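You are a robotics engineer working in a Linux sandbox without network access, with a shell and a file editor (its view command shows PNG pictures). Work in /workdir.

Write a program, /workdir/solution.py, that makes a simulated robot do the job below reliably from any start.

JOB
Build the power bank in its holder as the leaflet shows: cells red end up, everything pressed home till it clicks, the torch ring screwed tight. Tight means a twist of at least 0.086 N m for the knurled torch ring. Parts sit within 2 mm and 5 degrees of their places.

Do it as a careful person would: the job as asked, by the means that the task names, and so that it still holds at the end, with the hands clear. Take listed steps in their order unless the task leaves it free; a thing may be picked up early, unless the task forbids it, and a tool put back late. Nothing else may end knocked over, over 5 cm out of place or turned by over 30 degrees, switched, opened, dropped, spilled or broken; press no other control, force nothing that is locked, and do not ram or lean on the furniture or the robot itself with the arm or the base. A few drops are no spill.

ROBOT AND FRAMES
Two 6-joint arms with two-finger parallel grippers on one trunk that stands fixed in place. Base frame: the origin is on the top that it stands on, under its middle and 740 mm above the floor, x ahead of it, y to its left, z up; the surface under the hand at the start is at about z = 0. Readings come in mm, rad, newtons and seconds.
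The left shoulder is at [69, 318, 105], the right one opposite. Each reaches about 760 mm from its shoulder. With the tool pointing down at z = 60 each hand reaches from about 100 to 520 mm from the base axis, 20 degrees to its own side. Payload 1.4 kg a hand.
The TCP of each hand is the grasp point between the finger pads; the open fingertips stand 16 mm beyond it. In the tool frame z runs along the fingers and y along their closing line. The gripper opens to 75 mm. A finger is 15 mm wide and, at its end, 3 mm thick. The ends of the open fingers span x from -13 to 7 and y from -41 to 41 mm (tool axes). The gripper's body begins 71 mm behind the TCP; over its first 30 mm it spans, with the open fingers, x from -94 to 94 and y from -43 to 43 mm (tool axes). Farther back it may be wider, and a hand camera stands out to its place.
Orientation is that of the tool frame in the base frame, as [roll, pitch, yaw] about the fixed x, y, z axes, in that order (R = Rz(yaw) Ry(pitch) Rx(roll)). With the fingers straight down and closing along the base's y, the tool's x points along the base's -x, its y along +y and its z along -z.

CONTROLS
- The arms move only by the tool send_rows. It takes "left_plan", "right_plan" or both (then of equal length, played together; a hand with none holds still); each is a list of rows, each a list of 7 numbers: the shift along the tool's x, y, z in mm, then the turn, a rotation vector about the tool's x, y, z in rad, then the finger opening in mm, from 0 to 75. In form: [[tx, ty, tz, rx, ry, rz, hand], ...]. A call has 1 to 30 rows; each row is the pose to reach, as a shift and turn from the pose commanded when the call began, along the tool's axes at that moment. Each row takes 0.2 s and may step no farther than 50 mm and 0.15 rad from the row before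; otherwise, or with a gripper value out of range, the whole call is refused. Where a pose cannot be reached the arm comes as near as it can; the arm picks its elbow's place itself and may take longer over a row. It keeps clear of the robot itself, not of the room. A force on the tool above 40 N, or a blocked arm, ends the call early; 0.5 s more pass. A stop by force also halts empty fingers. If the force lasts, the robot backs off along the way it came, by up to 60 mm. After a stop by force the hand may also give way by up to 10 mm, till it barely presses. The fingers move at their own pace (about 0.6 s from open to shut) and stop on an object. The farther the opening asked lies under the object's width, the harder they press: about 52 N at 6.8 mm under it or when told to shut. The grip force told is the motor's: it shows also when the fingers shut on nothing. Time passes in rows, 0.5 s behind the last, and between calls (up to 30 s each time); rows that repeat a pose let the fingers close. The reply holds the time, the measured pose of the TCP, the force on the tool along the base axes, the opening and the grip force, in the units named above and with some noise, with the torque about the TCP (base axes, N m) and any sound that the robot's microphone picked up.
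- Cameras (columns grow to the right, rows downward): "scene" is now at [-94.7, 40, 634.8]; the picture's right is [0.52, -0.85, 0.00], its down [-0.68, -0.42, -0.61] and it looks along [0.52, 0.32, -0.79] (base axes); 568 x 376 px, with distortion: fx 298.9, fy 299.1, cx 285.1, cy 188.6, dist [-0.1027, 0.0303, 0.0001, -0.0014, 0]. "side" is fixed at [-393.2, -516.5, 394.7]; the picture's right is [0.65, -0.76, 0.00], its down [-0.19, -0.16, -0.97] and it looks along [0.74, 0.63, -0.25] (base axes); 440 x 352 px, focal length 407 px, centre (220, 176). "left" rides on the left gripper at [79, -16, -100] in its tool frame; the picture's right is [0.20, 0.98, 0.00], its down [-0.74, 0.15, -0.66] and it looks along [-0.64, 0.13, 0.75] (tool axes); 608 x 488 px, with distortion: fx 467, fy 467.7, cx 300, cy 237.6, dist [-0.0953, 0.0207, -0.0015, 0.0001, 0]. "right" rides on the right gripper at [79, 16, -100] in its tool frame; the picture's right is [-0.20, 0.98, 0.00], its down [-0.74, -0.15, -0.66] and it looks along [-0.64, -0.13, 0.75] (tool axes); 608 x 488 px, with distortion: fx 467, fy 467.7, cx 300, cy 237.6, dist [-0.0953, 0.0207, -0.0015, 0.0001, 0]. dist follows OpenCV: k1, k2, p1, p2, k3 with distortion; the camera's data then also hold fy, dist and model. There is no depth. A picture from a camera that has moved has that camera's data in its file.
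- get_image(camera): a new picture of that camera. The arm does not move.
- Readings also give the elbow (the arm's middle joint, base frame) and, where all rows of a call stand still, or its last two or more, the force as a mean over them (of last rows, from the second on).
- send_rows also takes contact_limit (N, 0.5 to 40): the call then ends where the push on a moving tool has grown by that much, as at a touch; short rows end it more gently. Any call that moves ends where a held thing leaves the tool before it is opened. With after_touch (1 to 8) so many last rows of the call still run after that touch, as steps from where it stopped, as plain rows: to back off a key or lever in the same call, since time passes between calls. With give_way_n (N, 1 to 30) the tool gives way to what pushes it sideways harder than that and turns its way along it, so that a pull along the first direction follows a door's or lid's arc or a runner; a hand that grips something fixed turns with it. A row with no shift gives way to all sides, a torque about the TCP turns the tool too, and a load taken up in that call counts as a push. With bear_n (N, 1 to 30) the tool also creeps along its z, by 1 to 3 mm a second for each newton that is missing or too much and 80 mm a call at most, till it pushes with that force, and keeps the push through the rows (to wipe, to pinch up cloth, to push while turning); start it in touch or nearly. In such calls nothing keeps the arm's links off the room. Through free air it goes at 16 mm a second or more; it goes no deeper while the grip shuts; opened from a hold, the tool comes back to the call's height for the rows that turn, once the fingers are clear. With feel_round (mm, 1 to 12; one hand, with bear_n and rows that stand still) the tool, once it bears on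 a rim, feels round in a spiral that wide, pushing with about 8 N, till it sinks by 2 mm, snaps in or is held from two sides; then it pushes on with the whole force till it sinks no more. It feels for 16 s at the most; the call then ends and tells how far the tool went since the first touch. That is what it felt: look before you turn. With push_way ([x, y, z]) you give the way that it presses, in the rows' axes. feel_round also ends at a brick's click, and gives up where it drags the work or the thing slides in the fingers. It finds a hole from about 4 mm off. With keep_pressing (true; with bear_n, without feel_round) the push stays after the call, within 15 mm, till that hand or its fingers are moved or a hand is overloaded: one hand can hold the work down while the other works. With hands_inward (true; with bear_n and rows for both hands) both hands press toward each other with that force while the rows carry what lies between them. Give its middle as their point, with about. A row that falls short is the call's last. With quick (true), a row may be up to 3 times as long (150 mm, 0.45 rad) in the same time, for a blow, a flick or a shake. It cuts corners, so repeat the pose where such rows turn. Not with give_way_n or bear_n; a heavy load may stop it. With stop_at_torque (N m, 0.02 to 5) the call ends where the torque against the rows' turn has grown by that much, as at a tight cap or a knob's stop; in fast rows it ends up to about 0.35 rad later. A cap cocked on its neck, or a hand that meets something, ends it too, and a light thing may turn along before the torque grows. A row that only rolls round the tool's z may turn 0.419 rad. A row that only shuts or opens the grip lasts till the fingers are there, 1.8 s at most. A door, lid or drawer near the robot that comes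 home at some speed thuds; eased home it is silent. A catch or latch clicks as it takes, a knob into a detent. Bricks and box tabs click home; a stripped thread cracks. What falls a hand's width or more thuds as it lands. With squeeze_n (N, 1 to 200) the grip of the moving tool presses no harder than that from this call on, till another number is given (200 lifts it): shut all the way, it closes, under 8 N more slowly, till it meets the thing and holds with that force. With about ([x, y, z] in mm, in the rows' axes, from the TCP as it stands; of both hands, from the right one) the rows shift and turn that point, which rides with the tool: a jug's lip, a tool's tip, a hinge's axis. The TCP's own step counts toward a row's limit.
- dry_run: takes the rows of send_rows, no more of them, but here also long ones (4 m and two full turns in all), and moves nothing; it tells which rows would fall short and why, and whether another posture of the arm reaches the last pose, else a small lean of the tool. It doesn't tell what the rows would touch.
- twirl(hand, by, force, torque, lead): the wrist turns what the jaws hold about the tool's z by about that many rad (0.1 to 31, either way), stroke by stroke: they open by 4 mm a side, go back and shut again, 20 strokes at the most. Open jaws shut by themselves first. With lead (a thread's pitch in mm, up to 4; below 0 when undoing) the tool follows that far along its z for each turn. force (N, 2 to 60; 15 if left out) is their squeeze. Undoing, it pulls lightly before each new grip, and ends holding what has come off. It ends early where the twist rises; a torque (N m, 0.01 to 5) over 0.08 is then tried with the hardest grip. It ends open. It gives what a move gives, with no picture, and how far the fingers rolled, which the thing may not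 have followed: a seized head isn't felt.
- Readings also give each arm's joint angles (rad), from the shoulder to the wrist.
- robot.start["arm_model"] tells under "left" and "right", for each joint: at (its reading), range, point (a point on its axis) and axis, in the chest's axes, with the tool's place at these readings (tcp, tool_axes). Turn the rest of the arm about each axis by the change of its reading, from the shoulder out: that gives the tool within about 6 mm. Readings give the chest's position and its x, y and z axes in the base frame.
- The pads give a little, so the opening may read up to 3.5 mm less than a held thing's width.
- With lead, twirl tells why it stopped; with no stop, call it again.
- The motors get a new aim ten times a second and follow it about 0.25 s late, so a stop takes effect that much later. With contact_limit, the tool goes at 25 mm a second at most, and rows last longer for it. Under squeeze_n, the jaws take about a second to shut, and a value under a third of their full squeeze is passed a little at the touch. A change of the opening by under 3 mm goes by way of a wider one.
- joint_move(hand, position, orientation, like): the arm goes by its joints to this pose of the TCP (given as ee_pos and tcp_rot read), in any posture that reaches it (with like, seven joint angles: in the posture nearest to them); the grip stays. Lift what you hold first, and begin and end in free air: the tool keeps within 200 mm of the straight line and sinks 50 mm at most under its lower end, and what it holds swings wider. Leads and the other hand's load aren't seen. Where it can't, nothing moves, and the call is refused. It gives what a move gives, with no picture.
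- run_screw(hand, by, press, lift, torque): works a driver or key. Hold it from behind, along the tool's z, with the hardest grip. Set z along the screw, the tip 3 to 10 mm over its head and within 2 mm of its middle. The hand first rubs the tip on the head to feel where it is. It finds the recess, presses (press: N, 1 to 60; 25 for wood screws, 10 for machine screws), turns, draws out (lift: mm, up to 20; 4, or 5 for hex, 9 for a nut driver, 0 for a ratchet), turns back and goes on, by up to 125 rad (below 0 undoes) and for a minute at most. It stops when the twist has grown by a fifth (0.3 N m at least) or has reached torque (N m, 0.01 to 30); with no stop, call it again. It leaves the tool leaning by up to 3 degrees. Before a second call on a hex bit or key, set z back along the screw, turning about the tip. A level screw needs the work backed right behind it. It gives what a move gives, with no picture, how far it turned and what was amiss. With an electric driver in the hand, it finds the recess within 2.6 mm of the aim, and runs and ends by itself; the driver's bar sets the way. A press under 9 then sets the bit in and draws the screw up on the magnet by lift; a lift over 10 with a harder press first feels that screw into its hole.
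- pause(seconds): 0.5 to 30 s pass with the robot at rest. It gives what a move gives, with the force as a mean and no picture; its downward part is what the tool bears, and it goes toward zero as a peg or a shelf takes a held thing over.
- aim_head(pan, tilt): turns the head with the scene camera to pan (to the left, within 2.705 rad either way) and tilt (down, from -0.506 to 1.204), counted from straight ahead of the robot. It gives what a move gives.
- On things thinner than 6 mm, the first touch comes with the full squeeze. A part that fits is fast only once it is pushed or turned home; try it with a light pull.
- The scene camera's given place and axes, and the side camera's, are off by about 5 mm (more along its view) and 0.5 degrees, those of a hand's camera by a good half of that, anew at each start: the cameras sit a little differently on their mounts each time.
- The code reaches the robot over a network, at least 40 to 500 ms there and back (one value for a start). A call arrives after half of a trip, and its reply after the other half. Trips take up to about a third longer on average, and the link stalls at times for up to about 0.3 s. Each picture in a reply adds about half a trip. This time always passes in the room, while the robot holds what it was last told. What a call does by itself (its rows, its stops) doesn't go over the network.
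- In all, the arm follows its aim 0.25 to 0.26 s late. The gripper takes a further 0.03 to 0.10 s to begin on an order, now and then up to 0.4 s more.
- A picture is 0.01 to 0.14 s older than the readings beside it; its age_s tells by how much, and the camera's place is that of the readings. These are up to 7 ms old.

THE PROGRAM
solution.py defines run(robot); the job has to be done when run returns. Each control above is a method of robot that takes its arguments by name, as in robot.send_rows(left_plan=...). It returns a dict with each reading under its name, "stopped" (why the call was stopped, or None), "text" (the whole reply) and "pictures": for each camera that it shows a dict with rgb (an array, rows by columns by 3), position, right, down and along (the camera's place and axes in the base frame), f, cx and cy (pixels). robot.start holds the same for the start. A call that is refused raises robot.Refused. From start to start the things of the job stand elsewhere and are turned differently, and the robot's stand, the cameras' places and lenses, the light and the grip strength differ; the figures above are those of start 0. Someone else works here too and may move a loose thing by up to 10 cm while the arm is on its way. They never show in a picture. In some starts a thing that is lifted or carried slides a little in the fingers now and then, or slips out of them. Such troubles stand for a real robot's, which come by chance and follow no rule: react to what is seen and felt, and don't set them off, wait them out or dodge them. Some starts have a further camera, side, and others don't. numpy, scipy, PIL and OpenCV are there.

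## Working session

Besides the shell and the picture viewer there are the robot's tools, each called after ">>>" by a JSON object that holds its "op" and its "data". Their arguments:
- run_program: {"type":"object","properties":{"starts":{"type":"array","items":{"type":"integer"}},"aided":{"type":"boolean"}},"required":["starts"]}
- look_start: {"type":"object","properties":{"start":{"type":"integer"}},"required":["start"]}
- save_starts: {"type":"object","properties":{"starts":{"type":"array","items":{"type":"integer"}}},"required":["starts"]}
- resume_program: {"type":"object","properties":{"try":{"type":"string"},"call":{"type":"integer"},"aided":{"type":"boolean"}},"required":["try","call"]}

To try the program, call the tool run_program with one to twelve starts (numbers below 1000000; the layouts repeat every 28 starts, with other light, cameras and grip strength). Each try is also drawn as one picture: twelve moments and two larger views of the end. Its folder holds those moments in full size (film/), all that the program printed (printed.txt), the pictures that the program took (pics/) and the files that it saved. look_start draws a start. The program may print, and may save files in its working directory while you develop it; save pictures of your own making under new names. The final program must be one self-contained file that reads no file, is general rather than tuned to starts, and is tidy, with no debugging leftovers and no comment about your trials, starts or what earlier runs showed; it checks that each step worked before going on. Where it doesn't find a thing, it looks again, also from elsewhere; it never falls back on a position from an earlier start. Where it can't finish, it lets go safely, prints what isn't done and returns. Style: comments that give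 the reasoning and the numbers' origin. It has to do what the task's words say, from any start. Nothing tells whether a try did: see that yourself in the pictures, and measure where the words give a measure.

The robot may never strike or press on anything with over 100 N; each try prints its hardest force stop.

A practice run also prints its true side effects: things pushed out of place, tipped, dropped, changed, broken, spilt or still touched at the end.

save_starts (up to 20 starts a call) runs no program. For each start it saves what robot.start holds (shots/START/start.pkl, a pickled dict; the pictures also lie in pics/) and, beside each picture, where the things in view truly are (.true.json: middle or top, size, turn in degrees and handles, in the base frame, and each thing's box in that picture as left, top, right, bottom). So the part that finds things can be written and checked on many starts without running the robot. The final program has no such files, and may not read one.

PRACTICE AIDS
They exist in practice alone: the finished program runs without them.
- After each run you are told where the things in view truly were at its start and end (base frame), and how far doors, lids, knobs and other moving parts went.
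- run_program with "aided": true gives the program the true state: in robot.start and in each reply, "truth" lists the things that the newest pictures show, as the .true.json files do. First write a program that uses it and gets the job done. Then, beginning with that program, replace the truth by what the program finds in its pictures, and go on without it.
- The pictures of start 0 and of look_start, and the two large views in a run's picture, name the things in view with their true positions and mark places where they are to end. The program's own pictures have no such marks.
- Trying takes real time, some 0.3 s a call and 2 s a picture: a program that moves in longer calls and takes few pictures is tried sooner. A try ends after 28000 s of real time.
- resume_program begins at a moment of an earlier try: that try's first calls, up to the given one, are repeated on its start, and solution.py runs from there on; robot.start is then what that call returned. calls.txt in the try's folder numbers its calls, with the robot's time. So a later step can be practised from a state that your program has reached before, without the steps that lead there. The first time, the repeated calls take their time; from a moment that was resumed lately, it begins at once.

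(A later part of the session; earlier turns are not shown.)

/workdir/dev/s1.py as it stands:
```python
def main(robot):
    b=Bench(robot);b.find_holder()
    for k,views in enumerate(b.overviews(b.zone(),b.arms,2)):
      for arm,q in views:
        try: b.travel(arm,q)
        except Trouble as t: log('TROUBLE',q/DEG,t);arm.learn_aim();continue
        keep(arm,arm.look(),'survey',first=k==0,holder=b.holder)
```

```bash
cd /workdir && ls . src dev runs | head -120 && wc -l src/*.py dev/base.py dev/s1.py && cat mk.sh && cat src/00* 2>/dev/null; cat src/10_kin.py src/20_cam.py
```

```text
.:
cal1.pkl
data.py
dev
dump.py
dump.txt
fit9.pkl
kt.py
lg.sh
mk.sh
mont.py
off.py
old
pics
runs
shapes_dev.py
shots
show.py
solution.py
src
start0
t1.py
t2.py
t3.py
t4.py
t5.py
t6.py
t7.py
t8.py
t9.py
top.py
v

dev:
base.py
collect.py
e1.py
e2.py
e3.py
e4.py
ex.py
fric.py
s1.py
survey.py

runs:
003_start0
004_start0
004_start1
004_start2
005_start0
005_start2
006_start2
007_start0
007_start1
007_start11
007_start13
007_start14
007_start16
007_start18
007_start20
007_start23
007_start24
007_start26
007_start5
008_start0
009_start0
010_start0
011_start0
012_start0
013_start0
014_start0
015_start0
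016_start0
017_start0
018_start0
019_start0
020_start1
020_start16
020_start24
021_start30
021_start33
021_start42
021_start44
021_start54
021_start55

src:
10_kin.py
20_cam.py
30_parts.py
40_arm.py
45_move.py
50_find.py
55_bench.py
  134 src/10_kin.py
  172 src/20_cam.py
  111 src/30_parts.py
  135 src/40_arm.py
  274 src/45_move.py
   41 src/50_find.py
  156 src/55_bench.py
   34 dev/base.py
    7 dev/s1.py
 1064 total
#!/bin/bash
cat src/*.py dev/base.py "$@" > solution.py
import numpy as np
import cv2
from scipy.spatial.transform import Rotation

# ----------------------------------------------------------------------------
# Poses. A pose is a 4 x 4 matrix, in mm.
# ----------------------------------------------------------------------------
DEG = np.pi / 180


def shift(x=0.0, y=0.0, z=0.0):
    T = np.eye(4)
    T[:3, 3] = x, y, z
    return T


def turn(axis, angle):
    """A turn about x, y or z (axis 0, 1, 2)."""
    i, j = (axis + 1) % 3, (axis + 2) % 3
    T = np.eye(4)
    T[i, i] = T[j, j] = np.cos(angle)
    T[j, i] = np.sin(angle)
    T[i, j] = -T[j, i]
    return T


def from_vec(v):
    """The pose of a shift (first three numbers) and a rotation vector (last three)."""
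    T = np.eye(4)
    T[:3, :3] = cv2.Rodrigues(np.array(v[3:6], float))[0]
    T[:3, 3] = v[:3]
    return T


def to_vec(T):
    return np.r_[T[:3, 3], Rotation.from_matrix(T[:3, :3]).as_rotvec()]


def inv(T):
    U = np.eye(4)
    U[:3, :3] = T[:3, :3].T
    U[:3, 3] = -T[:3, :3].T @ T[:3, 3]
    return U


def apply(T, points):
    return np.asarray(points, float) @ T[:3, :3].T + T[:3, 3]


def flat(x, y, z=0.0, yaw=0.0):
    """The pose of a thing that lies level."""
    return shift(x, y, z) @ turn(2, yaw)


def yaw_of(T):
    return np.arctan2(T[1, 0], T[0, 0])


def tilt_of(T):
    return np.arccos(np.clip(abs(T[2, 2]), 0, 1))


def wrap(angle, period=2 * np.pi):
    return (angle + period / 2) % period - period / 2


DOWN = np.diag([-1.0, 1.0, -1.0, 1.0])  # the tool, fingers down and closing along y

# ----------------------------------------------------------------------------
# The arm. Link lengths and joint ranges are those of robot.start["arm_model"].
# Joint angles here count from the posture with the upper arm upright, the
# forearm level and the fingers down, with the same signs for both arms.
# ----------------------------------------------------------------------------
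ARM_BASE = {"left": np.array([60.0, 300.0, 105.0]), "right": np.array([60.0, -300.0, 105.0])}
JOINT_AXIS = (2, 1, 1, 1, 0, 2)
LINKS = (shift(20, 0, 0), shift(0, 0, 264), shift(245, 0, 60), shift(0, 0, -74), np.eye(4),
         shift(-44, 0, -166.3) @ DOWN)
JOINT_LOW = np.array([-2.58, -1.535, -1.535, -3.106, -1.535, -2.059])
JOINT_HIGH = np.array([2.58, 2.059, 1.483, -0.035, 1.535, 2.059])


def joint_frames(hand, q):
    """The frame behind each of the six joints, and last the tool's."""
    T = shift(*ARM_BASE[hand])
    frames = []
    for axis, angle, link in zip(JOINT_AXIS, q, LINKS):
        T = T @ turn(axis, angle)
        frames.append(T)
        T = T @ link
    return frames + [T]


def tool_at(hand, q):
    return joint_frames(hand, q)[-1]


def joints_for(hand, T):
    """The elbow-up joint angles for a tool pose, or None beyond the arm's length."""
    W = T @ inv(LINKS[5])
    p = W[:3, 3] - ARM_BASE[hand]
    q1 = np.arctan2(p[1], p[0])
    R = (turn(2, -q1) @ W)[:3, :3]
    pitch = np.arctan2(R[0, 2], R[2, 2])
    q5 = -np.arcsin(np.clip(R[1, 2], -1, 1))
    q6 = np.arctan2(R[1, 0], R[1, 1])
    r = np.hypot(p[0], p[1]) - 20 + 74 * np.sin(pitch)
    z = p[2] + 74 * np.cos(pitch)
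    upper, fore = 264.0, np.hypot(245, 60)
    c = (r * r + z * z - upper ** 2 - fore ** 2) / (2 * upper * fore)
    if abs(c) > 0.985:
        return None
    elbow = np.arccos(c)
    q2 = np.arctan2(r, z) - np.arctan2(fore * np.sin(elbow), upper + fore * c)
    q3 = elbow - np.arctan2(245, 60)
    return np.array([q1, q2, q3, pitch - q2 - q3, q5, q6])


def joint_room(hand, T):
    """How far (rad) the nearest joint is from its end at this tool pose; below 0 out of reach."""
    q = joints_for(hand, T)
    return -1.0 if q is None else min((q - JOINT_LOW).min(), (JOINT_HIGH - q).min())


def read_pose(reply, hand):
    T = shift(*reply[hand + "_ee_pos"])
    T[:3, :3] = Rotation.from_euler("xyz", reply[hand + "_tcp_rot"]).as_matrix()
    return T


def read_joints(reply, hand):
    a = reply[hand + "_joint angles"]
    s = 1 if hand == "left" else -1
    return np.array([-s * a[0], a[1], a[3] - np.pi / 2, a[4] - np.pi / 2, s * (a[5] - np.pi / 2), s * a[6]])


# ----------------------------------------------------------------------------
# Pictures, and fitting a thing's edges to them.
# ----------------------------------------------------------------------------
EDGE_NOISE = 0.6  # px; three times an edge point's scatter, as neighbouring points err alike


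class Picture:
    """A picture with its lens. pose is the camera's pose in the base frame, as well as it is known."""

    def __init__(self, data):
        self.rgb = np.ascontiguousarray(data["rgb"])
        self.height, self.width = self.rgb.shape[:2]
        self.focal = np.array([data["f"], data.get("fy", data["f"])], float)
        self.centre = np.array([data["cx"], data["cy"]], float)
        self.dist = np.array(data.get("dist", np.zeros(5)), float)
        self.pose = shift(*data["position"])
        axes = np.column_stack([data["right"], data["down"], data["along"]])
        self.pose[:3, :3] = Rotation.from_matrix(axes).as_matrix()
        self.smooth = cv2.GaussianBlur(self.rgb.astype(np.float32), (0, 0), 0.7)
        self.clear = np.ones((self.height, self.width), bool)  # False where the robot hides the room

    def project(self, P):
        """Pixels of points given in the camera's frame."""
        z = np.maximum(P[..., 2], 1.0)
        x, y = np.clip(P[..., 0] / z, -3, 3), np.clip(P[..., 1] / z, -3, 3)
        k1, k2, p1, p2, k3 = self.dist
        r2 = x * x + y * y
        g = 1 + r2 * (k1 + r2 * (k2 + r2 * k3))
        u = x * g + 2 * p1 * x * y + p2 * (r2 + 2 * x * x)
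        v = y * g + p1 * (r2 + 2 * y * y) + 2 * p2 * x * y
        return np.stack([u, v], -1) * self.focal + self.centre

    def pixels(self, points):
        """Pixels of points given in the base frame."""
        return self.project(apply(inv(self.pose), points))

    def rays(self, uv):
        K = np.array([[self.focal[0], 0, self.centre[0]], [0, self.focal[1], self.centre[1]], [0, 0, 1]])
        xy = cv2.undistortPoints(np.array(uv, float).reshape(-1, 1, 2), K, self.dist)[:, 0]
        return np.c_[xy, np.ones(len(xy))]

    def on_plane(self, uv, z):
        """Where the pixels' rays meet the level plane at height z."""
        d = self.rays(uv) @ self.pose[:3, :3].T
        return self.pose[:3, 3] + d * ((z - self.pose[2, 3]) / np.minimum(d[:, 2:], -1e-3))

    def sees(self, uv, margin=2):
        u, v = np.rint(uv[..., 0]).astype(int), np.rint(uv[..., 1]).astype(int)
        inside = (u >= margin) & (u < self.width - margin) & (v >= margin) & (v < self.height - margin)
        return inside & self.clear[np.clip(v, 0, self.height - 1), np.clip(u, 0, self.width - 1)]


def sample(image, uv):
    """The image's values at a two-dimensional array of pixels."""
    uv = uv.astype(np.float32)
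    return cv2.remap(image, uv[..., 0], uv[..., 1], cv2.INTER_LINEAR, borderMode=cv2.BORDER_REPLICATE)


# An edge is an array with a row for each point on it: the point (3), the edge's way (3), a way that leads
# from its inner side to its outer (3), and weights (3) that sum the logarithms of red, green and blue
# to a value that falls by 1 or more from the inner side to the outer. Zero weights take any contrast.
def line(a, b, out, colour, count):
    a, b = np.array(a, float), np.array(b, float)
    points = a + (np.arange(count)[:, None] + 0.5) / count * (b - a)
    return np.c_[points, np.tile(np.r_[(b - a) / np.linalg.norm(b - a), out, colour], (count, 1))]


def circle(x, y, z, radius, colour, count, middle=0.0, span=2 * np.pi):
    a = middle + span * ((np.arange(count) + 0.5) / count - 0.5)
    c, s, o = np.cos(a), np.sin(a), np.zeros(count)
    return np.c_[x + radius * c, y + radius * s, z + o, -s, c, o, c, s, o, np.tile(colour, (count, 1))]


def sides(length, width, corner):
    """A rectangle's four sides without the rounded corners: ends, outward way and a count of points."""
    for out, half, across, count in (((1, 0), length / 2, width / 2, 12), ((-1, 0), length / 2, width / 2, 12),
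                                     ((0, 1), width / 2, length / 2, 24), ((0, -1), width / 2, length / 2, 24)):
        out = np.array(out, float)
        along = np.array([-out[1], out[0]]) * (across - corner)
        yield out * half - along, out * half + along, out, count


def box_outline(eye, length, width, low, high, corner, colour):
    """The outline of a box as the eye sees it: the foot of the near sides and the top of the far ones."""
    edges = []
    for a, b, out, count in sides(length, width, corner):
        z = low if (eye[:2] - a) @ out > 0 else high
        if z is not None:
            edges.append(line((*a, z), (*b, z), (*out, 0), colour, count))
    return edges


def hidden(eye, points, low, high):
    """Which points the box from corner low to corner high hides from the eye."""
    d = points - eye
    d = np.where(abs(d) < 1e-9, 1e-9, d)
    a, b = (np.array(low) - eye) / d, (np.array(high) - eye) / d
    enter, leave = np.minimum(a, b).max(-1), np.maximum(a, b).min(-1)
    return (enter < leave) & (enter < 1) & (leave > 0)


def find_edges(picture, edges, T, reach):
    """Looks across each edge point, reach pixels either way. T takes the points to the camera's frame.

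    Gives the points that were found, the picture's normal at each, the place along it where the
    edge lies, and the number of points in sight."""
    P = apply(T, edges[:, :3])
    uv = picture.project(P)
    way = picture.project(P + 0.2 * edges[:, 3:6] @ T[:3, :3].T) - uv
    out = picture.project(P + 0.2 * edges[:, 6:9] @ T[:3, :3].T) - uv
    normal = np.c_[-way[:, 1], way[:, 0]] / (np.linalg.norm(way, axis=1, keepdims=True) + 1e-9)
    normal *= np.where((normal * out).sum(1) < 0, -1, 1)[:, None]
    seen = picture.sees(uv, 4) & (P[:, 2] > 30)
    edges, uv, normal = edges[seen], uv[seen], normal[seen]
    if not len(edges):
        return edges[:, :3], normal, np.zeros(0), 0
    steps = np.arange(-np.ceil(reach) - 2, np.ceil(reach) + 2.1, 0.5)
    across = uv[:, None] + steps[:, None] * normal[:, None]
    rgb = sample(picture.smooth, across)
    # The place of an edge comes from the plain values, as the lens blurs those evenly; its kind from the logarithms.
    slope = np.linalg.norm(rgb[:, 2:] - rgb[:, :-2], axis=2)
    before, here, after = slope[:, 2:-4], slope[:, 3:-3], slope[:, 4:-2]
    log = np.log(rgb + 12)
    fall = log[:, :-8] - log[:, 8:]
    score = np.where(edges[:, 9:].any(1)[:, None], (fall * edges[:, None, 9:]).sum(2), 3 * np.linalg.norm(fall, axis=2))
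    at = steps[4:-4] + 0.25 * (after - before) / np.maximum(2 * here - before - after, 1e-3)
    good = (here >= before) & (here > after) & (here > 2) & (score > 0.3) & picture.sees(across[:, 4:-4])
    merit = np.where(good, np.minimum(score, 1.2) * here ** 0.25 * (1 - 0.5 * (steps[4:-4] / (reach + 1)) ** 2), 0)
    best = merit.argmax(1)
    found = good.any(1)
    place = (uv * normal).sum(1) + at[np.arange(len(at)), best]
    return edges[found, :3], normal[found], place[found], len(edges)


class Fit:
    """A thing's pose in the camera's frame, as its edges in one picture give it.

    shape(eye) lists the edges; prior is the inverse covariance of the guess, in the thing's axes.
    info is the same for what the picture alone tells, share the part of the edge points in sight that fit."""

    def __init__(self, picture, shape, guess, prior, reaches=(8, 5, 3, 2), start=None):
        T = guess if start is None else start
        self.share, self.count, self.info, self.pull = 0.0, 0, np.zeros((6, 6)), np.zeros(6)
        for reach in reaches:
            points, normal, place, in_sight = find_edges(picture, shape(inv(T)[:3, 3]), T, reach)
            if len(points) < 6:
                self.share, self.count = 0.0, 0
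                break
            for width in (reach, 0.7 * reach, 0.5 * reach, 0.5 * reach):
                P = apply(T, points)
                uv = picture.project(P)
                miss = place - (uv * normal).sum(1)
                # What a millimetre along each of the thing's axes does to the point, across its edge.
                slope = np.stack([((picture.project(P + 0.01 * T[:3, k]) - uv) * normal).sum(1) * 100
                                  for k in range(3)], 1)
                J = np.c_[slope, np.cross(points, slope)]
                weight = np.clip(1 - (miss / (width + 0.3)) ** 2, 0, 1) ** 2 / EDGE_NOISE ** 2
                self.info, self.pull = (J.T * weight) @ J, J.T @ (weight * miss)
                step = np.linalg.solve(self.info + prior, self.pull + prior @ to_vec(inv(T) @ guess))
                self.pull = self.pull - self.info @ step
                T = T @ from_vec(step)
            fits = abs(miss) < 0.9
            self.count, self.share = int(fits.sum()), fits.sum() / in_sight
            self.points, self.normal, self.place = points[fits], normal[fits], place[fits]
        self.pose = T


def spread(*sigmas):
    """The inverse covariance for these standard deviations: three in mm, three in degrees."""
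    return np.diag(1 / (np.array(sigmas) * [1, 1, 1, DEG, DEG, DEG]) ** 2)
```

```bash
cd /workdir && cat src/30_parts.py src/40_arm.py
```

```text
# ----------------------------------------------------------------------------
# The things. Each one's frame lies in the middle of its underside, with x along its length.
# Sizes were measured in the hand cameras' pictures, with the cells' pitch of 21 mm as the scale.
# ----------------------------------------------------------------------------
ANY, BRIGHT = np.zeros(3), np.ones(3) / 3
BLUE, RED, GREEN = np.array([-1.0, 0, 1]), np.array([1.0, -1, 0]), np.array([-0.7, 1, -0.3])
GRID = [(21.0 * i, 10.5 * j) for j in (-1, 1) for i in range(-2, 3)]
HOLDER_TOP = 12.0


def rectangle(x, y, z, length, width, colour, count):
    return [line((*a + (x, y), z), (*b + (x, y), z), (*out, 0), colour, max(2, round(count * np.linalg.norm(b - a) / length)))
            for a, b, out, _ in sides(length, width, 0.8)]


def can_sides(eye, radius, low, high, colour, count):
    """The two lines along which the eye grazes an upright cylinder."""
    if np.hypot(*eye[:2]) < 1.5 * radius:
        return []
    toward, aside = np.arctan2(eye[1], eye[0]), np.arccos(radius / np.hypot(*eye[:2]))
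    outs = [np.array([np.cos(a), np.sin(a), 0]) for a in (toward - aside, toward + aside)]
    return [line(radius * out + (0, 0, low), radius * out + (0, 0, high), out, colour, count) for out in outs]


def holder_edges(eye, stack=0.0):
    """The white plate, its four screws and the black foot with its rim, less what the work on it hides."""
    top = HOLDER_TOP
    edges = box_outline(eye, 149.85, 80.08, None, top, 6, 2 * BRIGHT + BLUE)
    edges += box_outline(eye, 116.6, 53.8, top, None, 4, -BRIGHT)
    for a, b, out, count in sides(111.2, 48.2, 3):
        if (a - eye[:2]) @ out > 0.62 * (eye[2] - top):
            edges.append(line((*a, top + 6.24), (*b, top + 6.24), (*out, 0), -BRIGHT, count))
    for a, b, out, count in sides(116.6, 53.8, 4):
        if 0 < (a - eye[:2]) @ out < 0.3 * (eye[2] - top):
            edges.append(line((*a, top), (*b, top), (*out, 0), -BRIGHT, count))
    edges = np.vstack(edges + [circle(x, y, top + 2.58, 1.8, -2 * BRIGHT, 10) for x in (-66.93, 66.93) for y in (-29.97, 29.97)])
    half = (59, 27.5) if stack > 90 else (54.5, 23)  # with the sleeve or without
    return edges[~hidden(eye, edges[:, :3], (-half[0], -half[1], 20), (*half, stack + 1))] if stack > 20 else edges


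def blue_edges(eye, p=(106.1, 43.15, 6)):
    return np.vstack(box_outline(eye, p[0], p[1], 0, 2, 2, 1.5 * BLUE) + [circle(x, y, 2, p[2], -1.5 * BLUE, 12) for x, y in GRID])


def grey_edges(eye, p=(106.8, 44, 9.3, 10)):
    holes = [circle(x, y, p[3], p[2], -4 * BRIGHT, 12, np.arctan2(y - eye[1], x - eye[0]), 3.0) for x, y in GRID]
    return np.vstack(box_outline(eye, p[0], p[1], 0, p[3], 2, ANY) + holes)


def orange_edges(eye, p=(106.8, 43.8, 4, 10)):
    return np.vstack(box_outline(eye, p[0], p[1], 0, p[3], 3, -1.5 * BLUE) + [circle(x, y, p[3], p[2], BLUE, 12) for x, y in GRID])


def red_edges(eye, p=(99.6, 37.55, 92.35, 6.3, 10.5)):
    edges = box_outline(eye, p[0], p[1], 0, 2, 2, 1.5 * RED)
    return np.vstack(edges + [edge for y in (-p[4], p[4]) for edge in rectangle(0, y, 2, p[2], p[3], -1.5 * RED, 16)])


def board_edges(eye, p=(97.7, 35.7, 4.4, 6, 18, 9, 9, 7.5, 3.1, 40, 7, 14.5, 14)):
    L, W, lo, hi, cx, cy, cs, cz, led, ux, ul, uw, uz = p
    edges = box_outline(eye, L, W, lo, hi, 2, 2 * GREEN) + [circle(0, 0, hi + 0.5, led, BRIGHT, 12)]
    for s in (-1, 1):
        at = np.array([s * cx, s * cy, 0])
        edges += [edge + np.r_[at, np.zeros(9)] for edge in box_outline(eye - at, cs, cs, hi, cz, 1, -2 * GREEN)]
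        edges[-4:] = [edge[1::len(edge) // 4] for edge in edges[-4:]]
    edges = np.vstack(edges)
    for s in (-1, 1):
        edges = edges[~hidden(eye, edges[:, :3], (s * ux - 4.5, -8, hi), (s * ux + 4.5, 8, uz + 1))]
    return edges


def sleeve_edges(eye, p=(115.7, 52.7, 80)):
    L, W, H = p
    edges = box_outline(eye, L, W, 0, H, 4, 1.5 * BLUE)
    for x in (-L / 2 + 2, L / 2 - 2):
        for y in (-W / 2 + 2, W / 2 - 2):
            if (eye[0] * np.sign(x) > L / 2) != (eye[1] * np.sign(y) > W / 2):
                upright = max(can_sides(eye - (x, y, 0), 2, 3, H - 3, 1.5 * BLUE, 16), key=lambda e: e[0, 6:8] @ np.sign([x, y]))
                edges.append(upright + np.r_[x, y, np.zeros(10)])
    return np.vstack(edges)


def cover_edges(eye, p=(115.8, 52.8, 6, 9, 40, 8, 15.5, 10.5, 17)):
    L, W, lo, hi, ux, ul, uw, r, nz = p
    edges = box_outline(eye, L, W, lo, hi, 5, -BRIGHT)
    for x in (-ux, ux):
        edges += [edge for edge in rectangle(x, 0, hi, ul, uw, -3 * BRIGHT, 4) if (edge[0, :3] - eye) @ edge[0, 6:9] > 0.15 * eye[2]]
    return np.vstack(edges + [circle(0, 0, nz, r, -3 * BRIGHT, 32)])


def reflector_edges(eye, p=(10, 9, 10)):
    toward = np.arctan2(eye[1], eye[0])
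    return np.vstack([circle(0, 0, p[2], p[0], ANY, 32), circle(0, 0, 0, p[0], ANY, 16, toward, 2.6)] + can_sides(eye, p[0], 1, 9, ANY, 4))


def ring_edges(eye, p=(15.7, 8.8, 12)):
    toward = np.arctan2(eye[1], eye[0])
    return np.vstack([circle(0, 0, p[2], p[0], 1.5 * RED, 24, toward + np.pi, 3.0), circle(0, 0, 0, p[0], 1.5 * RED, 20, toward, 2.4),
                      circle(0, 0, p[2], p[1], -1.5 * RED, 20, toward, 3.4)] + can_sides(eye, p[0], 1, p[2] - 1, 1.5 * RED, 4))


def cell_edges(eye, p=(8.83, 7.42, 64, 54.57, 62.22, 9.0), foot=False):
    """The white top and the red band. The glossy sides mirror the room, and the foot is only of use in the air."""
    r, disc, top, low, high, rf = p
    toward = np.arctan2(eye[1], eye[0])
    edges = [circle(0, 0, top, disc, -2.5 * GREEN, 32)]
    if np.hypot(*eye[:2]) > r + 0.25 * (eye[2] - top):
        edges += [circle(0, 0, low, r, RED, 12, toward, 1.9), circle(0, 0, high, r, -RED, 12, toward, 2.0)]
    return np.vstack(edges + [circle(0, 0, 0, rf, 4 * GREEN, 24, toward, 2.6)] * foot)


# ----------------------------------------------------------------------------
# The hand's camera, and how far the arm's readings are off.
# ----------------------------------------------------------------------------
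# A finger's corners in the tool's frame, y counted from its pad, as measured in the hand's own pictures:
# from the root along the inner far edge to the tip, and back along the outer near edge.
FINGER = np.array([[-47.36, 2.01, -31.2], [-7.8, -0.45, 13.29], [4.5, 0.25, 16.6], [6.01, 2.61, 16.11],
                   [5.96, 7.53, -11.52], [6.13, 20.48, -42.95]])
FINGER_ROOT = np.array([[6, 23, -60], [-75, 2, -62], [-75, 23, -62]])
OPEN = 75.0


def nominal_mount(hand):
    s = 1 if hand == "left" else -1
    along, right = np.array([-0.6428, 0.1335 * s, 0.7543]), np.array([0.2033 * s, 0.979, 0])
    X = shift(78.6, -16.3 * s, -100)
    X[:3, :3] = Rotation.from_matrix(np.c_[right, np.cross(along, right), along]).as_matrix()
    return X


def finger_edges(opening):
    edges = []
    for side in ((1, 1, 1), (1, -1, 1)):
        corners = (FINGER + (0, opening / 2, 0)) * side
        outs = np.array([(0, -1, 0), (0, -1, 0), (1, 0, 1), (0, 1, 0), (0, 1, 0)]) * side
        for a, b, out, count in zip(corners, corners[1:], outs, (24, 8, 2, 12, 16)):
            edges.append(line(0.9 * a + 0.1 * b, 0.1 * a + 0.9 * b, out, -2 * BRIGHT, count))
    return np.vstack(edges)


def blot(picture, points, grow):
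    """Marks what a convex body (its corners, in the camera's frame) hides in the picture."""
    mask = np.zeros(picture.clear.shape, np.uint8)
    hull = cv2.convexHull(np.rint(np.clip(picture.project(points), -3000, 3000)).astype(np.int32))
    cv2.fillConvexPoly(mask, hull, 1)
    cv2.polylines(mask, [hull], True, 1, 2 * grow)
    picture.clear &= mask == 0


def twists(T):
    """How small shifts and turns along the axes of the frame T move the frame that T is given in."""
    R, p = T[:3, :3], T[:3, 3]
    J = np.zeros((6, 6))
    J[:3, :3] = J[3:, 3:] = R
    J[:3, 3:] = np.array([[0, -p[2], p[1]], [p[2], 0, -p[0]], [-p[1], p[0], 0]]) @ R
    return J


class ArmModel:
    """Where the tool and its camera truly are at given joint readings."""

    # What each error is expected to be, in sixes: the base's pose, the joints' zeros, their scales,
    # the tool's pose on the wrist and the camera's pose on its mount.
    SIGMA = np.r_[1.5, 1.5, 1.5, 0.7 * DEG, 0.7 * DEG, 0.2 * DEG, [1.5 * DEG] * 6, 0.004, 0.015, 0.01, 0.01, 0.01, 0.002,
                  1.5, 1.5, 1.0, 0.3 * DEG, 0.3 * DEG, 1.5 * DEG, 1.6, 1.6, 3.0, [0.3 * DEG] * 3]
    PLAY = np.array([0.1, 0.07, 0.07, 0.1, 0.1, 0.07]) * DEG  # the gears' play, which the motors do not read

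    def __init__(self, hand):
        self.hand, self.nominal = hand, nominal_mount(hand)
        self.set(np.zeros(len(self.SIGMA)))

    def set(self, errors):
        self.errors = errors
        foot = shift(*ARM_BASE[self.hand])
        self.base = foot @ from_vec(errors[:6]) @ inv(foot)
        self.zero, self.scale = errors[6:12], 1 + errors[12:18]
        self.wrist = from_vec(errors[18:24])
        self.mount = self.nominal @ from_vec(errors[24:])

    def tool(self, q):
        return self.base @ tool_at(self.hand, q * self.scale + self.zero) @ self.wrist

    def joints(self, T):
        q = joints_for(self.hand, inv(self.base) @ T @ inv(self.wrist))
        return None if q is None else (q - self.zero) / self.scale

    def slopes(self, q, frame):
        """How the camera moves with each error, as shifts and turns in a given frame."""
        F = [inv(frame) @ self.base @ T for T in joint_frames(self.hand, q * self.scale + self.zero)]
        joints = np.column_stack([twists(T)[:, 3 + axis] for T, axis in zip(F, JOINT_AXIS)])
        return np.hstack([twists(inv(frame) @ shift(*ARM_BASE[self.hand])), joints, joints * q,
                          twists(F[6] @ self.wrist), twists(F[6] @ self.wrist @ self.mount)])

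    def scatter(self, slopes):
        """The covariance of what the model cannot know of one pose."""
        J = slopes[:, 6:12] * self.PLAY
        return J @ J.T + np.linalg.inv(spread(0.15, 0.15, 0.15, 0.04, 0.04, 0.03))


class Calibration:
    """Finds the holder's pose and both arms' errors together, from all pictures of the holder and the fingers."""

    HOLDER_SIGMA = np.array([5.0, 5.0, 2 * DEG])  # how well the scene camera gives its x, y and yaw

    def __init__(self, models, holder):
        self.models, self.holder, self.first = models, holder, holder
        self.holder_views, self.finger_views = [], []
        self.sigma = np.r_[self.HOLDER_SIGMA, ArmModel.SIGMA, ArmModel.SIGMA]
        self.covariance = np.diag(self.sigma ** 2)

    def columns(self, model):
        count = len(model.SIGMA)
        return np.r_[:3, 3 + count * self.models.index(model) + np.arange(count)]

    def expect(self, model, q):
        """The holder's pose in the camera's frame, how the unknowns move it, and its scatter."""
        slopes = model.slopes(q, self.holder)
        return inv(model.tool(q) @ model.mount) @ self.holder, np.c_[np.eye(6)[:, [0, 1, 5]], -slopes], model.scatter(slopes)

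    def prior(self, model, q):
        pose, J, scatter = self.expect(model, q)
        k = self.columns(model)
        return pose, np.linalg.inv(scatter + J @ self.covariance[np.ix_(k, k)] @ J.T)

    def solve(self, rounds=2):
        for _ in range(rounds):
            moved = to_vec(inv(self.first) @ self.holder)[[0, 1, 5]]
            A = np.diag(self.sigma ** -2.0)
            b = -A @ np.concatenate([moved] + [model.errors for model in self.models])
            terms = [(self.columns(model), fit, *self.expect(model, q)) for model, q, fit in self.holder_views]
            terms += [(self.columns(model)[-6:], fit, inv(model.mount), -twists(model.mount),
                       np.linalg.inv(spread(0.1, 0.1, 0.1, 0.3, 0.3, 0.3))) for model, fit in self.finger_views]
            for k, fit, pose, J, scatter in terms:
                miss = to_vec(inv(pose) @ fit.pose)
                soften = np.linalg.inv(np.eye(6) + fit.info @ scatter)
                info = soften @ fit.info
                trust = 1 / (1 + miss @ info @ miss / 40) if len(self.holder_views) > 6 else 1
                A[np.ix_(k, k)] += trust * J.T @ info @ J
                b[k] += trust * J.T @ (info @ miss + soften @ fit.pull)
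            self.covariance = np.linalg.inv(A)
            step = self.covariance @ b
            self.holder = self.holder @ flat(step[0], step[1], 0, step[2])
            for model in self.models:
                model.set(model.errors + step[self.columns(model)[3:]])
```

```bash
cd /workdir && cat src/45_move.py
```

```text
# ----------------------------------------------------------------------------
# Moving one arm.
# ----------------------------------------------------------------------------
TIP = shift(2, 0, 16.6)  # the fingers' lowest point, with which they press
PARKED = np.array([0, -50, 5, -60, 0, 0]) * DEG  # leaning back, out of the scene camera's view and the other arm's way
# The gripper's body (as the task gives it), its camera and its wrist, as points in the tool's frame.
BODY = np.array([(x, y, z) for x in (-94, -60, -25, 10) for y in (-45, 0, 45) for z in (-71, -101)]
                + [(x, y, z) for x, z in ((45, -100), (94, -86), (105, -105), (75, -135)) for y in (-42, 0, 42)]
                + [(-44 + 42 * np.cos(a), 42 * np.sin(a), z) for a in np.arange(8) * np.pi / 4 for z in (-140, -190)])


def finger_points(opening):
    outline = np.vstack([FINGER, FINGER[:2] + [(0, 14, 0), (0, 4, 0)], FINGER_ROOT])
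    pairs = ((1, 0), (7, 6), (7, 3), (2, 4), (3, 4), (4, 5), (5, 10))
    points = np.vstack([np.linspace(outline[a], outline[b], 4) for a, b in pairs]) + (0, opening / 2, 0)
    return np.vstack([points, points * (1, -1, 1)])


class Trouble(Exception):
    """A step did not go as planned."""


class Arm:
    # How far a joint's aim has to lie beyond it before friction lets it follow (measured by stepping to and fro).
    STICK = np.array([0.48, 0.7, 0.6, 0.72, 0.68, 0.53]) * DEG
    BACKLASH = np.array([0.14, 0, 0, 0.07, 0.035, 0.05]) * DEG  # how far each link trails its motor, as the camera shows
    STIFFNESS = np.array([90, 90, 90, 10, 10, 10])  # N m per rad, measured by pressing on the holder

    def __init__(self, robot, hand):
        self.robot, self.hand = robot, hand
        self.model = ArmModel(hand)
        self.ways = np.zeros(6)  # the way each joint went last
        self.sounds = []
        self.read(robot.start)
        self.aim = None  # the joints of the commanded pose
        self.opening = OPEN
        self.lags = []  # of each free move: the joints, the way each went last, and how far it stayed behind its aim
        self.local = np.eye(4)  # what the last pictures of the work add to the model
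        self.doubt = None  # the covariance of that
        self.thing, self.held = None, None  # what the fingers hold, and its pose in the tool's frame

    def read(self, reply):
        """Takes the joints from both their own readings and the tool's, which are rounded apart."""
        self.reply = reply
        q = read_joints(reply, self.hand)
        *frames, tool = joint_frames(self.hand, q)
        J = np.column_stack([twists(inv(tool) @ T)[:, 3 + axis] for T, axis in zip(frames, JOINT_AXIS)])
        JW = J.T @ spread(0.18, 0.18, 0.18, 0.04, 0.04, 0.04)
        q += np.linalg.solve(JW @ J + np.eye(6) / (0.04 * DEG) ** 2, JW @ to_vec(inv(tool) @ read_pose(reply, self.hand)))
        self.q = q - self.ways * self.BACKLASH
        self.width = reply[self.hand + "_grip_width"]
        if reply.get("heard"):
            self.sounds.append(str(reply["heard"]))

    @property
    def pose(self):
        return self.local @ self.model.tool(self.q)

    def friction(self, q):
        """For each joint near the posture q: the lead of its aim that makes up for its weight, and the lead that
        overcomes its friction. Fitted to the moves so far, near and recent ones counting most."""
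        if not self.lags:
            return np.zeros(6), self.STICK
        at, way, lag = np.array(self.lags[-80:]).transpose(1, 0, 2)
        near = 0.02 + np.exp(-(((at - q) / [1.5, 0.25, 0.25, 0.3, 0.3, 0.6]) ** 2).sum(1) / 2)
        weight = (near * 0.96 ** np.arange(len(near))[::-1])[:, None] * abs(way)
        n, cross = weight.sum(0), (weight * way).sum(0)
        a, b = (weight * (lag - way * self.STICK)).sum(0), (weight * (way * lag - self.STICK)).sum(0)
        det = (n + 0.3) * (n + 1) - cross ** 2
        return (a * (n + 1) - b * cross) / det, self.STICK + (b * (n + 0.3) - a * cross) / det

    def room(self, T):
        """How far (rad) the nearest joint is from its end at this tool pose; below 0 out of reach."""
        q = self.model.joints(inv(self.local) @ T)
        return -1.0 if q is None else min((q - JOINT_LOW).min(), (JOINT_HIGH - q).min())

    def joints(self, T):
        if self.room(T) < 0.015:
            raise Trouble("a pose is out of reach")
        return self.model.joints(inv(self.local) @ T)

    def learn_aim(self, rise=0.0):
        """Rows count from the commanded pose, which is not told; a joint_move to where the tool is sets it."""
        T = shift(z=rise) @ tool_at(self.hand, self.q + self.friction(self.q)[0])
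        self.read(self.robot.joint_move(hand=self.hand, position=T[:3, 3].tolist(),
                                        orientation=Rotation.from_matrix(T[:3, :3]).as_euler("xyz").tolist(),
                                        like=list(self.reply[self.hand + "_joint angles"])))
        self.aim = joints_for(self.hand, T)

    def rows(self, aims):
        origin = inv(tool_at(self.hand, self.aim))
        return {self.hand + "_plan": [[*to_vec(origin @ tool_at(self.hand, q)).tolist(), float(self.opening)] for q in aims]}

    def send(self, aims, **options):
        """Plays joint aims, one a row."""
        for first in range(0, len(aims), 30):
            self.read(self.robot.send_rows(**self.rows(aims[first:first + 30]), **options))
            self.aim = aims[first:first + 30][-1]
            stopped = self.reply["stopped"] or next((key for key in self.reply if "out of reach" in key), None)
            if stopped:
                self.aim = self.q
                raise Trouble("the arm was stopped: " + str(stopped))

    def allows(self, path):
        """Whether the robot, which keeps clear of itself, would follow this path."""
        picked = np.unique(np.linspace(0, len(path) - 1, 20).round().astype(int))
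        return not any("fall short" in key for key in self.robot.dry_run(**self.rows([path[i] for i in picked])))

    def steps(self, a, path, pace=1.0):
        """Splits a path of joint angles into rows; at pace 1 they keep under the limits of 50 mm and 0.15 rad
        by what the friction's lead may add."""
        rows = []
        for b in path:
            poses = [tool_at(self.hand, a + (b - a) * t) for t in np.linspace(0, 1, 7)]
            moves = np.array([to_vec(inv(T) @ U) for T, U in zip(poses, poses[1:])])
            longest = max(np.linalg.norm(moves[:, :3], axis=1).max() / 44, np.linalg.norm(moves[:, 3:], axis=1).max() / 0.135)
            count = int(6 * longest / pace) + 1
            rows += [a + (b - a) * i / count for i in range(1, count + 1)]
            a = b
        return rows

    def follow(self, path, pace=1.0, free=True, bear=0.0):
        """Moves through a list of joint readings, each joint's aim leading it by what its friction takes.
        free says that the tool touches nothing, so that the friction can be learnt from the move;
        bear is a force with which the fingertips press down meanwhile."""
        rows = np.array(self.steps(self.q, path, pace))
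        moves = np.diff(np.vstack([self.q, rows]), axis=0)
        ways = np.sign(moves) * (abs(moves) > 1e-4)
        rest, stick = self.friction(rows[-1])
        slack = rows + rest + ([bear * self.per_newton(q, TIP) for q in rows] if bear else 0)
        aims = list(slack + ways * stick)
        if abs(moves[-1]).max() > 0.03:  # ease out, lest the arm overshoot
            aims.insert(-1, aims[-1] - 0.25 * moves[-1])
        if len(aims) == 1:  # the robot ignores steps under a millimetre, so take a run-up within the friction
            aims.insert(0, slack[0] - moves[0] - 0.5 * ways[0] * stick)
        last = aims[-1]
        aims += [last] * 3 + [slack[-1] - 0.2 * ways[-1] * stick]  # wait for the arm, then slacken so that it cannot creep
        for way in ways:
            self.ways = np.where(way, way, self.ways)
        self.send(self.steps(self.aim, np.where(ways.any(0), aims, self.aim), 1.09))
        if free:
            self.lags.append((self.q, ways[-1], last - np.clip(self.q, rows[-1] - 0.6 * DEG, rows[-1] + 0.6 * DEG)))
        LOG[-1][3]['follow'] = (rows[-1], self.q, moves[-1], last - rows[-1], self.hand, free)  #D

    def straight(self, *poses, **options):
        """Moves along straight lines through these true poses."""
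        path, T = [], self.pose
        for U in poses:
            v = to_vec(inv(T) @ U)
            count = int(np.linalg.norm(v[:3]) / 20) + 1
            path += [self.joints(T @ from_vec(v * i / count)) for i in range(1, count + 1)]
            T = U
        self.follow(path, **options)

    def outward(self, T):
        """The level way from the arm's base to the tool, and the distance."""
        way = (T[:3, 3] - ARM_BASE[self.hand]) * (1, 1, 0)
        return way / np.linalg.norm(way), np.linalg.norm(way)

    def leaning(self, T):
        """The joints for a pose on the way. Where the wrist cannot hold it, the fingers lean outward till it can."""
        lean = from_vec([0, 0, 0, *np.cross(self.outward(T)[0], (0, 0, 2 * DEG))])
        for _ in range(40):
            q = self.model.joints(T)
            if q is not None and q[3] < JOINT_HIGH[3] - 0.06:
                return np.clip(q, JOINT_LOW + 0.03, JOINT_HIGH - 0.03)
            T = shift(*T[:3, 3]) @ lean @ shift(*-T[:3, 3]) @ T
        raise Trouble("a pose on the way is out of reach")

    def aloft(self, q, height, load):
        """The joints q, raised if need be till the hand and its load (points in the tool's frame) clear this height."""
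        for _ in range(3):
            T = self.model.tool(q)
            rise = height - apply(T, load)[:, 2].min()
            if rise > 1:
                q = self.leaning(shift(z=rise) @ T)
        return q

    def way_up(self, q, height, load, swing):
        """Straight up from q. Before a swing the hand also goes to between 220 and 400 mm from its base,
        where it passes both the arm itself and what stands at the back of the table."""
        low = apply(self.model.tool(q), load)[:, 2].min()
        path = [q]
        for z in np.linspace(low, height, int(max(height - low, 0) / 25) + 2)[1:] if low < height - 1 else ():
            path.append(self.aloft(path[-1], z, load))
        T = self.model.tool(path[-1])
        way, reach = self.outward(T)
        if swing and low < height + 100 and not 220 < reach < 400:
            path += [self.aloft(self.leaning(shift(*way * (np.clip(reach, 220, 400) - reach) * t) @ T), height, load)
                     for t in (0.25, 0.5, 0.75, 1)]
        return path

    def route(self, goal, height):
        """A path to the joints goal: up, across above this height, and down."""
        load = np.vstack([finger_points(self.opening), BODY] + ([apply(self.held, self.thing.kind.corners)] if self.thing else []))
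        swing = np.linalg.norm((self.model.tool(goal) - self.model.tool(self.q))[:2, 3]) > 70
        up, down = self.way_up(self.q, height, load, swing), self.way_up(goal, height, load, swing)
        across = [self.aloft(q, height, load) for q in self.steps(up[-1], [down[-1]], 0.9)]
        return up[1:] + across + down[-2::-1]

    def travel(self, goal, height):
        self.local, self.doubt = np.eye(4), None
        self.follow(self.route(goal, height))

    def above(self, T, height):
        """The joints from which the shoulder alone lowers the tool by that height to the pose T."""
        return self.joints(T) - np.eye(6)[1] * height / (self.outward(T)[1] - 20)

    def need(self, point, goal):
        """What the shoulder and the wrist's joints must do to bring a frame that rides on the tool to goal (place and yaw),
        and how far off it lands (x, y, yaw) by the shoulder alone."""
        level = inv(goal) @ shift(*goal[:3, 3])
        q, free, kept = self.q.copy(), [1, 3, 4, 5], [0, 1, 2, 5]
        for _ in range(3):
            at = self.model.tool(q) @ point @ level
            J = self.model.slopes(q, at)[kept, 6:12]
            q[free] += np.linalg.solve(J[:, free], to_vec(inv(self.local @ at) @ goal @ level)[kept])
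        return q - self.q, (J[:, 3:] @ (q - self.q)[3:])[[0, 1, 3]]

    def nudge(self, need, **options):
        """Moves some joints a little, while friction holds the others still."""
        before = self.q  #D
        self.follow([self.q + need], 0.12, **options)
        log("nudge", need / DEG, (self.q - before) / DEG)  #D

    def line_up(self, point, goal, within, yaw_within):
        """Trims the wrist till the shoulder alone would bring the point to its goal. Tells whether it had to move."""
        for tries in range(6):
            need, off = self.need(point, goal)
            if np.hypot(*off[:2]) < within and abs(off[2]) < yaw_within:
                break
            self.nudge(np.where(abs(need) > [9, 9, 9, within / 450, within / 320, 0.7 * yaw_within], need, 0))
        log("lined", tries, off * [1, 1, 57.3])  #D
        return tries > 0

    def lower(self, point, goal, within=0.4, tries=1, **options):
        """Lowers the point to its goal's height by the shoulder alone, which keeps it on a known arc."""
        for _ in range(tries):
            self.nudge(self.need(point, goal)[0] * np.eye(6)[1], **options)
            if abs((self.pose @ point)[2, 3] - goal[2, 3]) < within:
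                break

    def per_newton(self, q, point):
        """How far each joint's aim has to lie beyond it for a point of the tool to press straight down with 1 N."""
        return -self.model.slopes(q, shift(*(self.model.tool(q) @ point)[:3, 3]))[2, 6:12] / 1000 / self.STIFFNESS

    def push(self, force, point, travel):
        """Presses straight down with a point of the tool, which is expected to sink by travel, and eases off to 2 N.
        Each joint's aim is set beyond it by just what gives its share of the force, so that the soft wrist
        neither folds nor shoves sideways."""
        end = self.joints(shift(z=-max(travel, 0)) @ self.pose)
        rest, stick = self.friction(end)
        lead = rest + stick * np.clip((end - self.q) / (0.5 * DEG), -1, 1)
        per_newton = self.per_newton(end, point)
        aims = [self.q + lead + t * (end - self.q + force * per_newton) for t in np.arange(1, 6) / 5]
        aims += [aims[-1]] * 3 + [end + rest + f * per_newton for f in (force / 2, 2)]
        self.send(self.steps(self.aim, aims))

    def grip(self, opening, **options):
        self.opening = opening
        self.send([self.aim], **options)

    def look(self):
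        """A picture of the hand's camera, placed by the model, with the fingers masked."""
        picture = Picture(self.robot.get_image(camera=self.hand)["pictures"][self.hand])
        picture.pose = self.pose @ self.model.mount
        picture.clear[round(0.83 * picture.height):] = False  # the gripper's rails
        for side in ((1, 1, 1), (1, -1, 1)):
            corners = (np.vstack([FINGER, FINGER_ROOT]) + (0, self.width / 2, 0)) * side
            for piece in ([0, 1, 2, 3, 4], [0, 4, 5, 6, 7, 8]):
                blot(picture, apply(inv(self.model.mount), corners[piece]), 4)
        return picture
```

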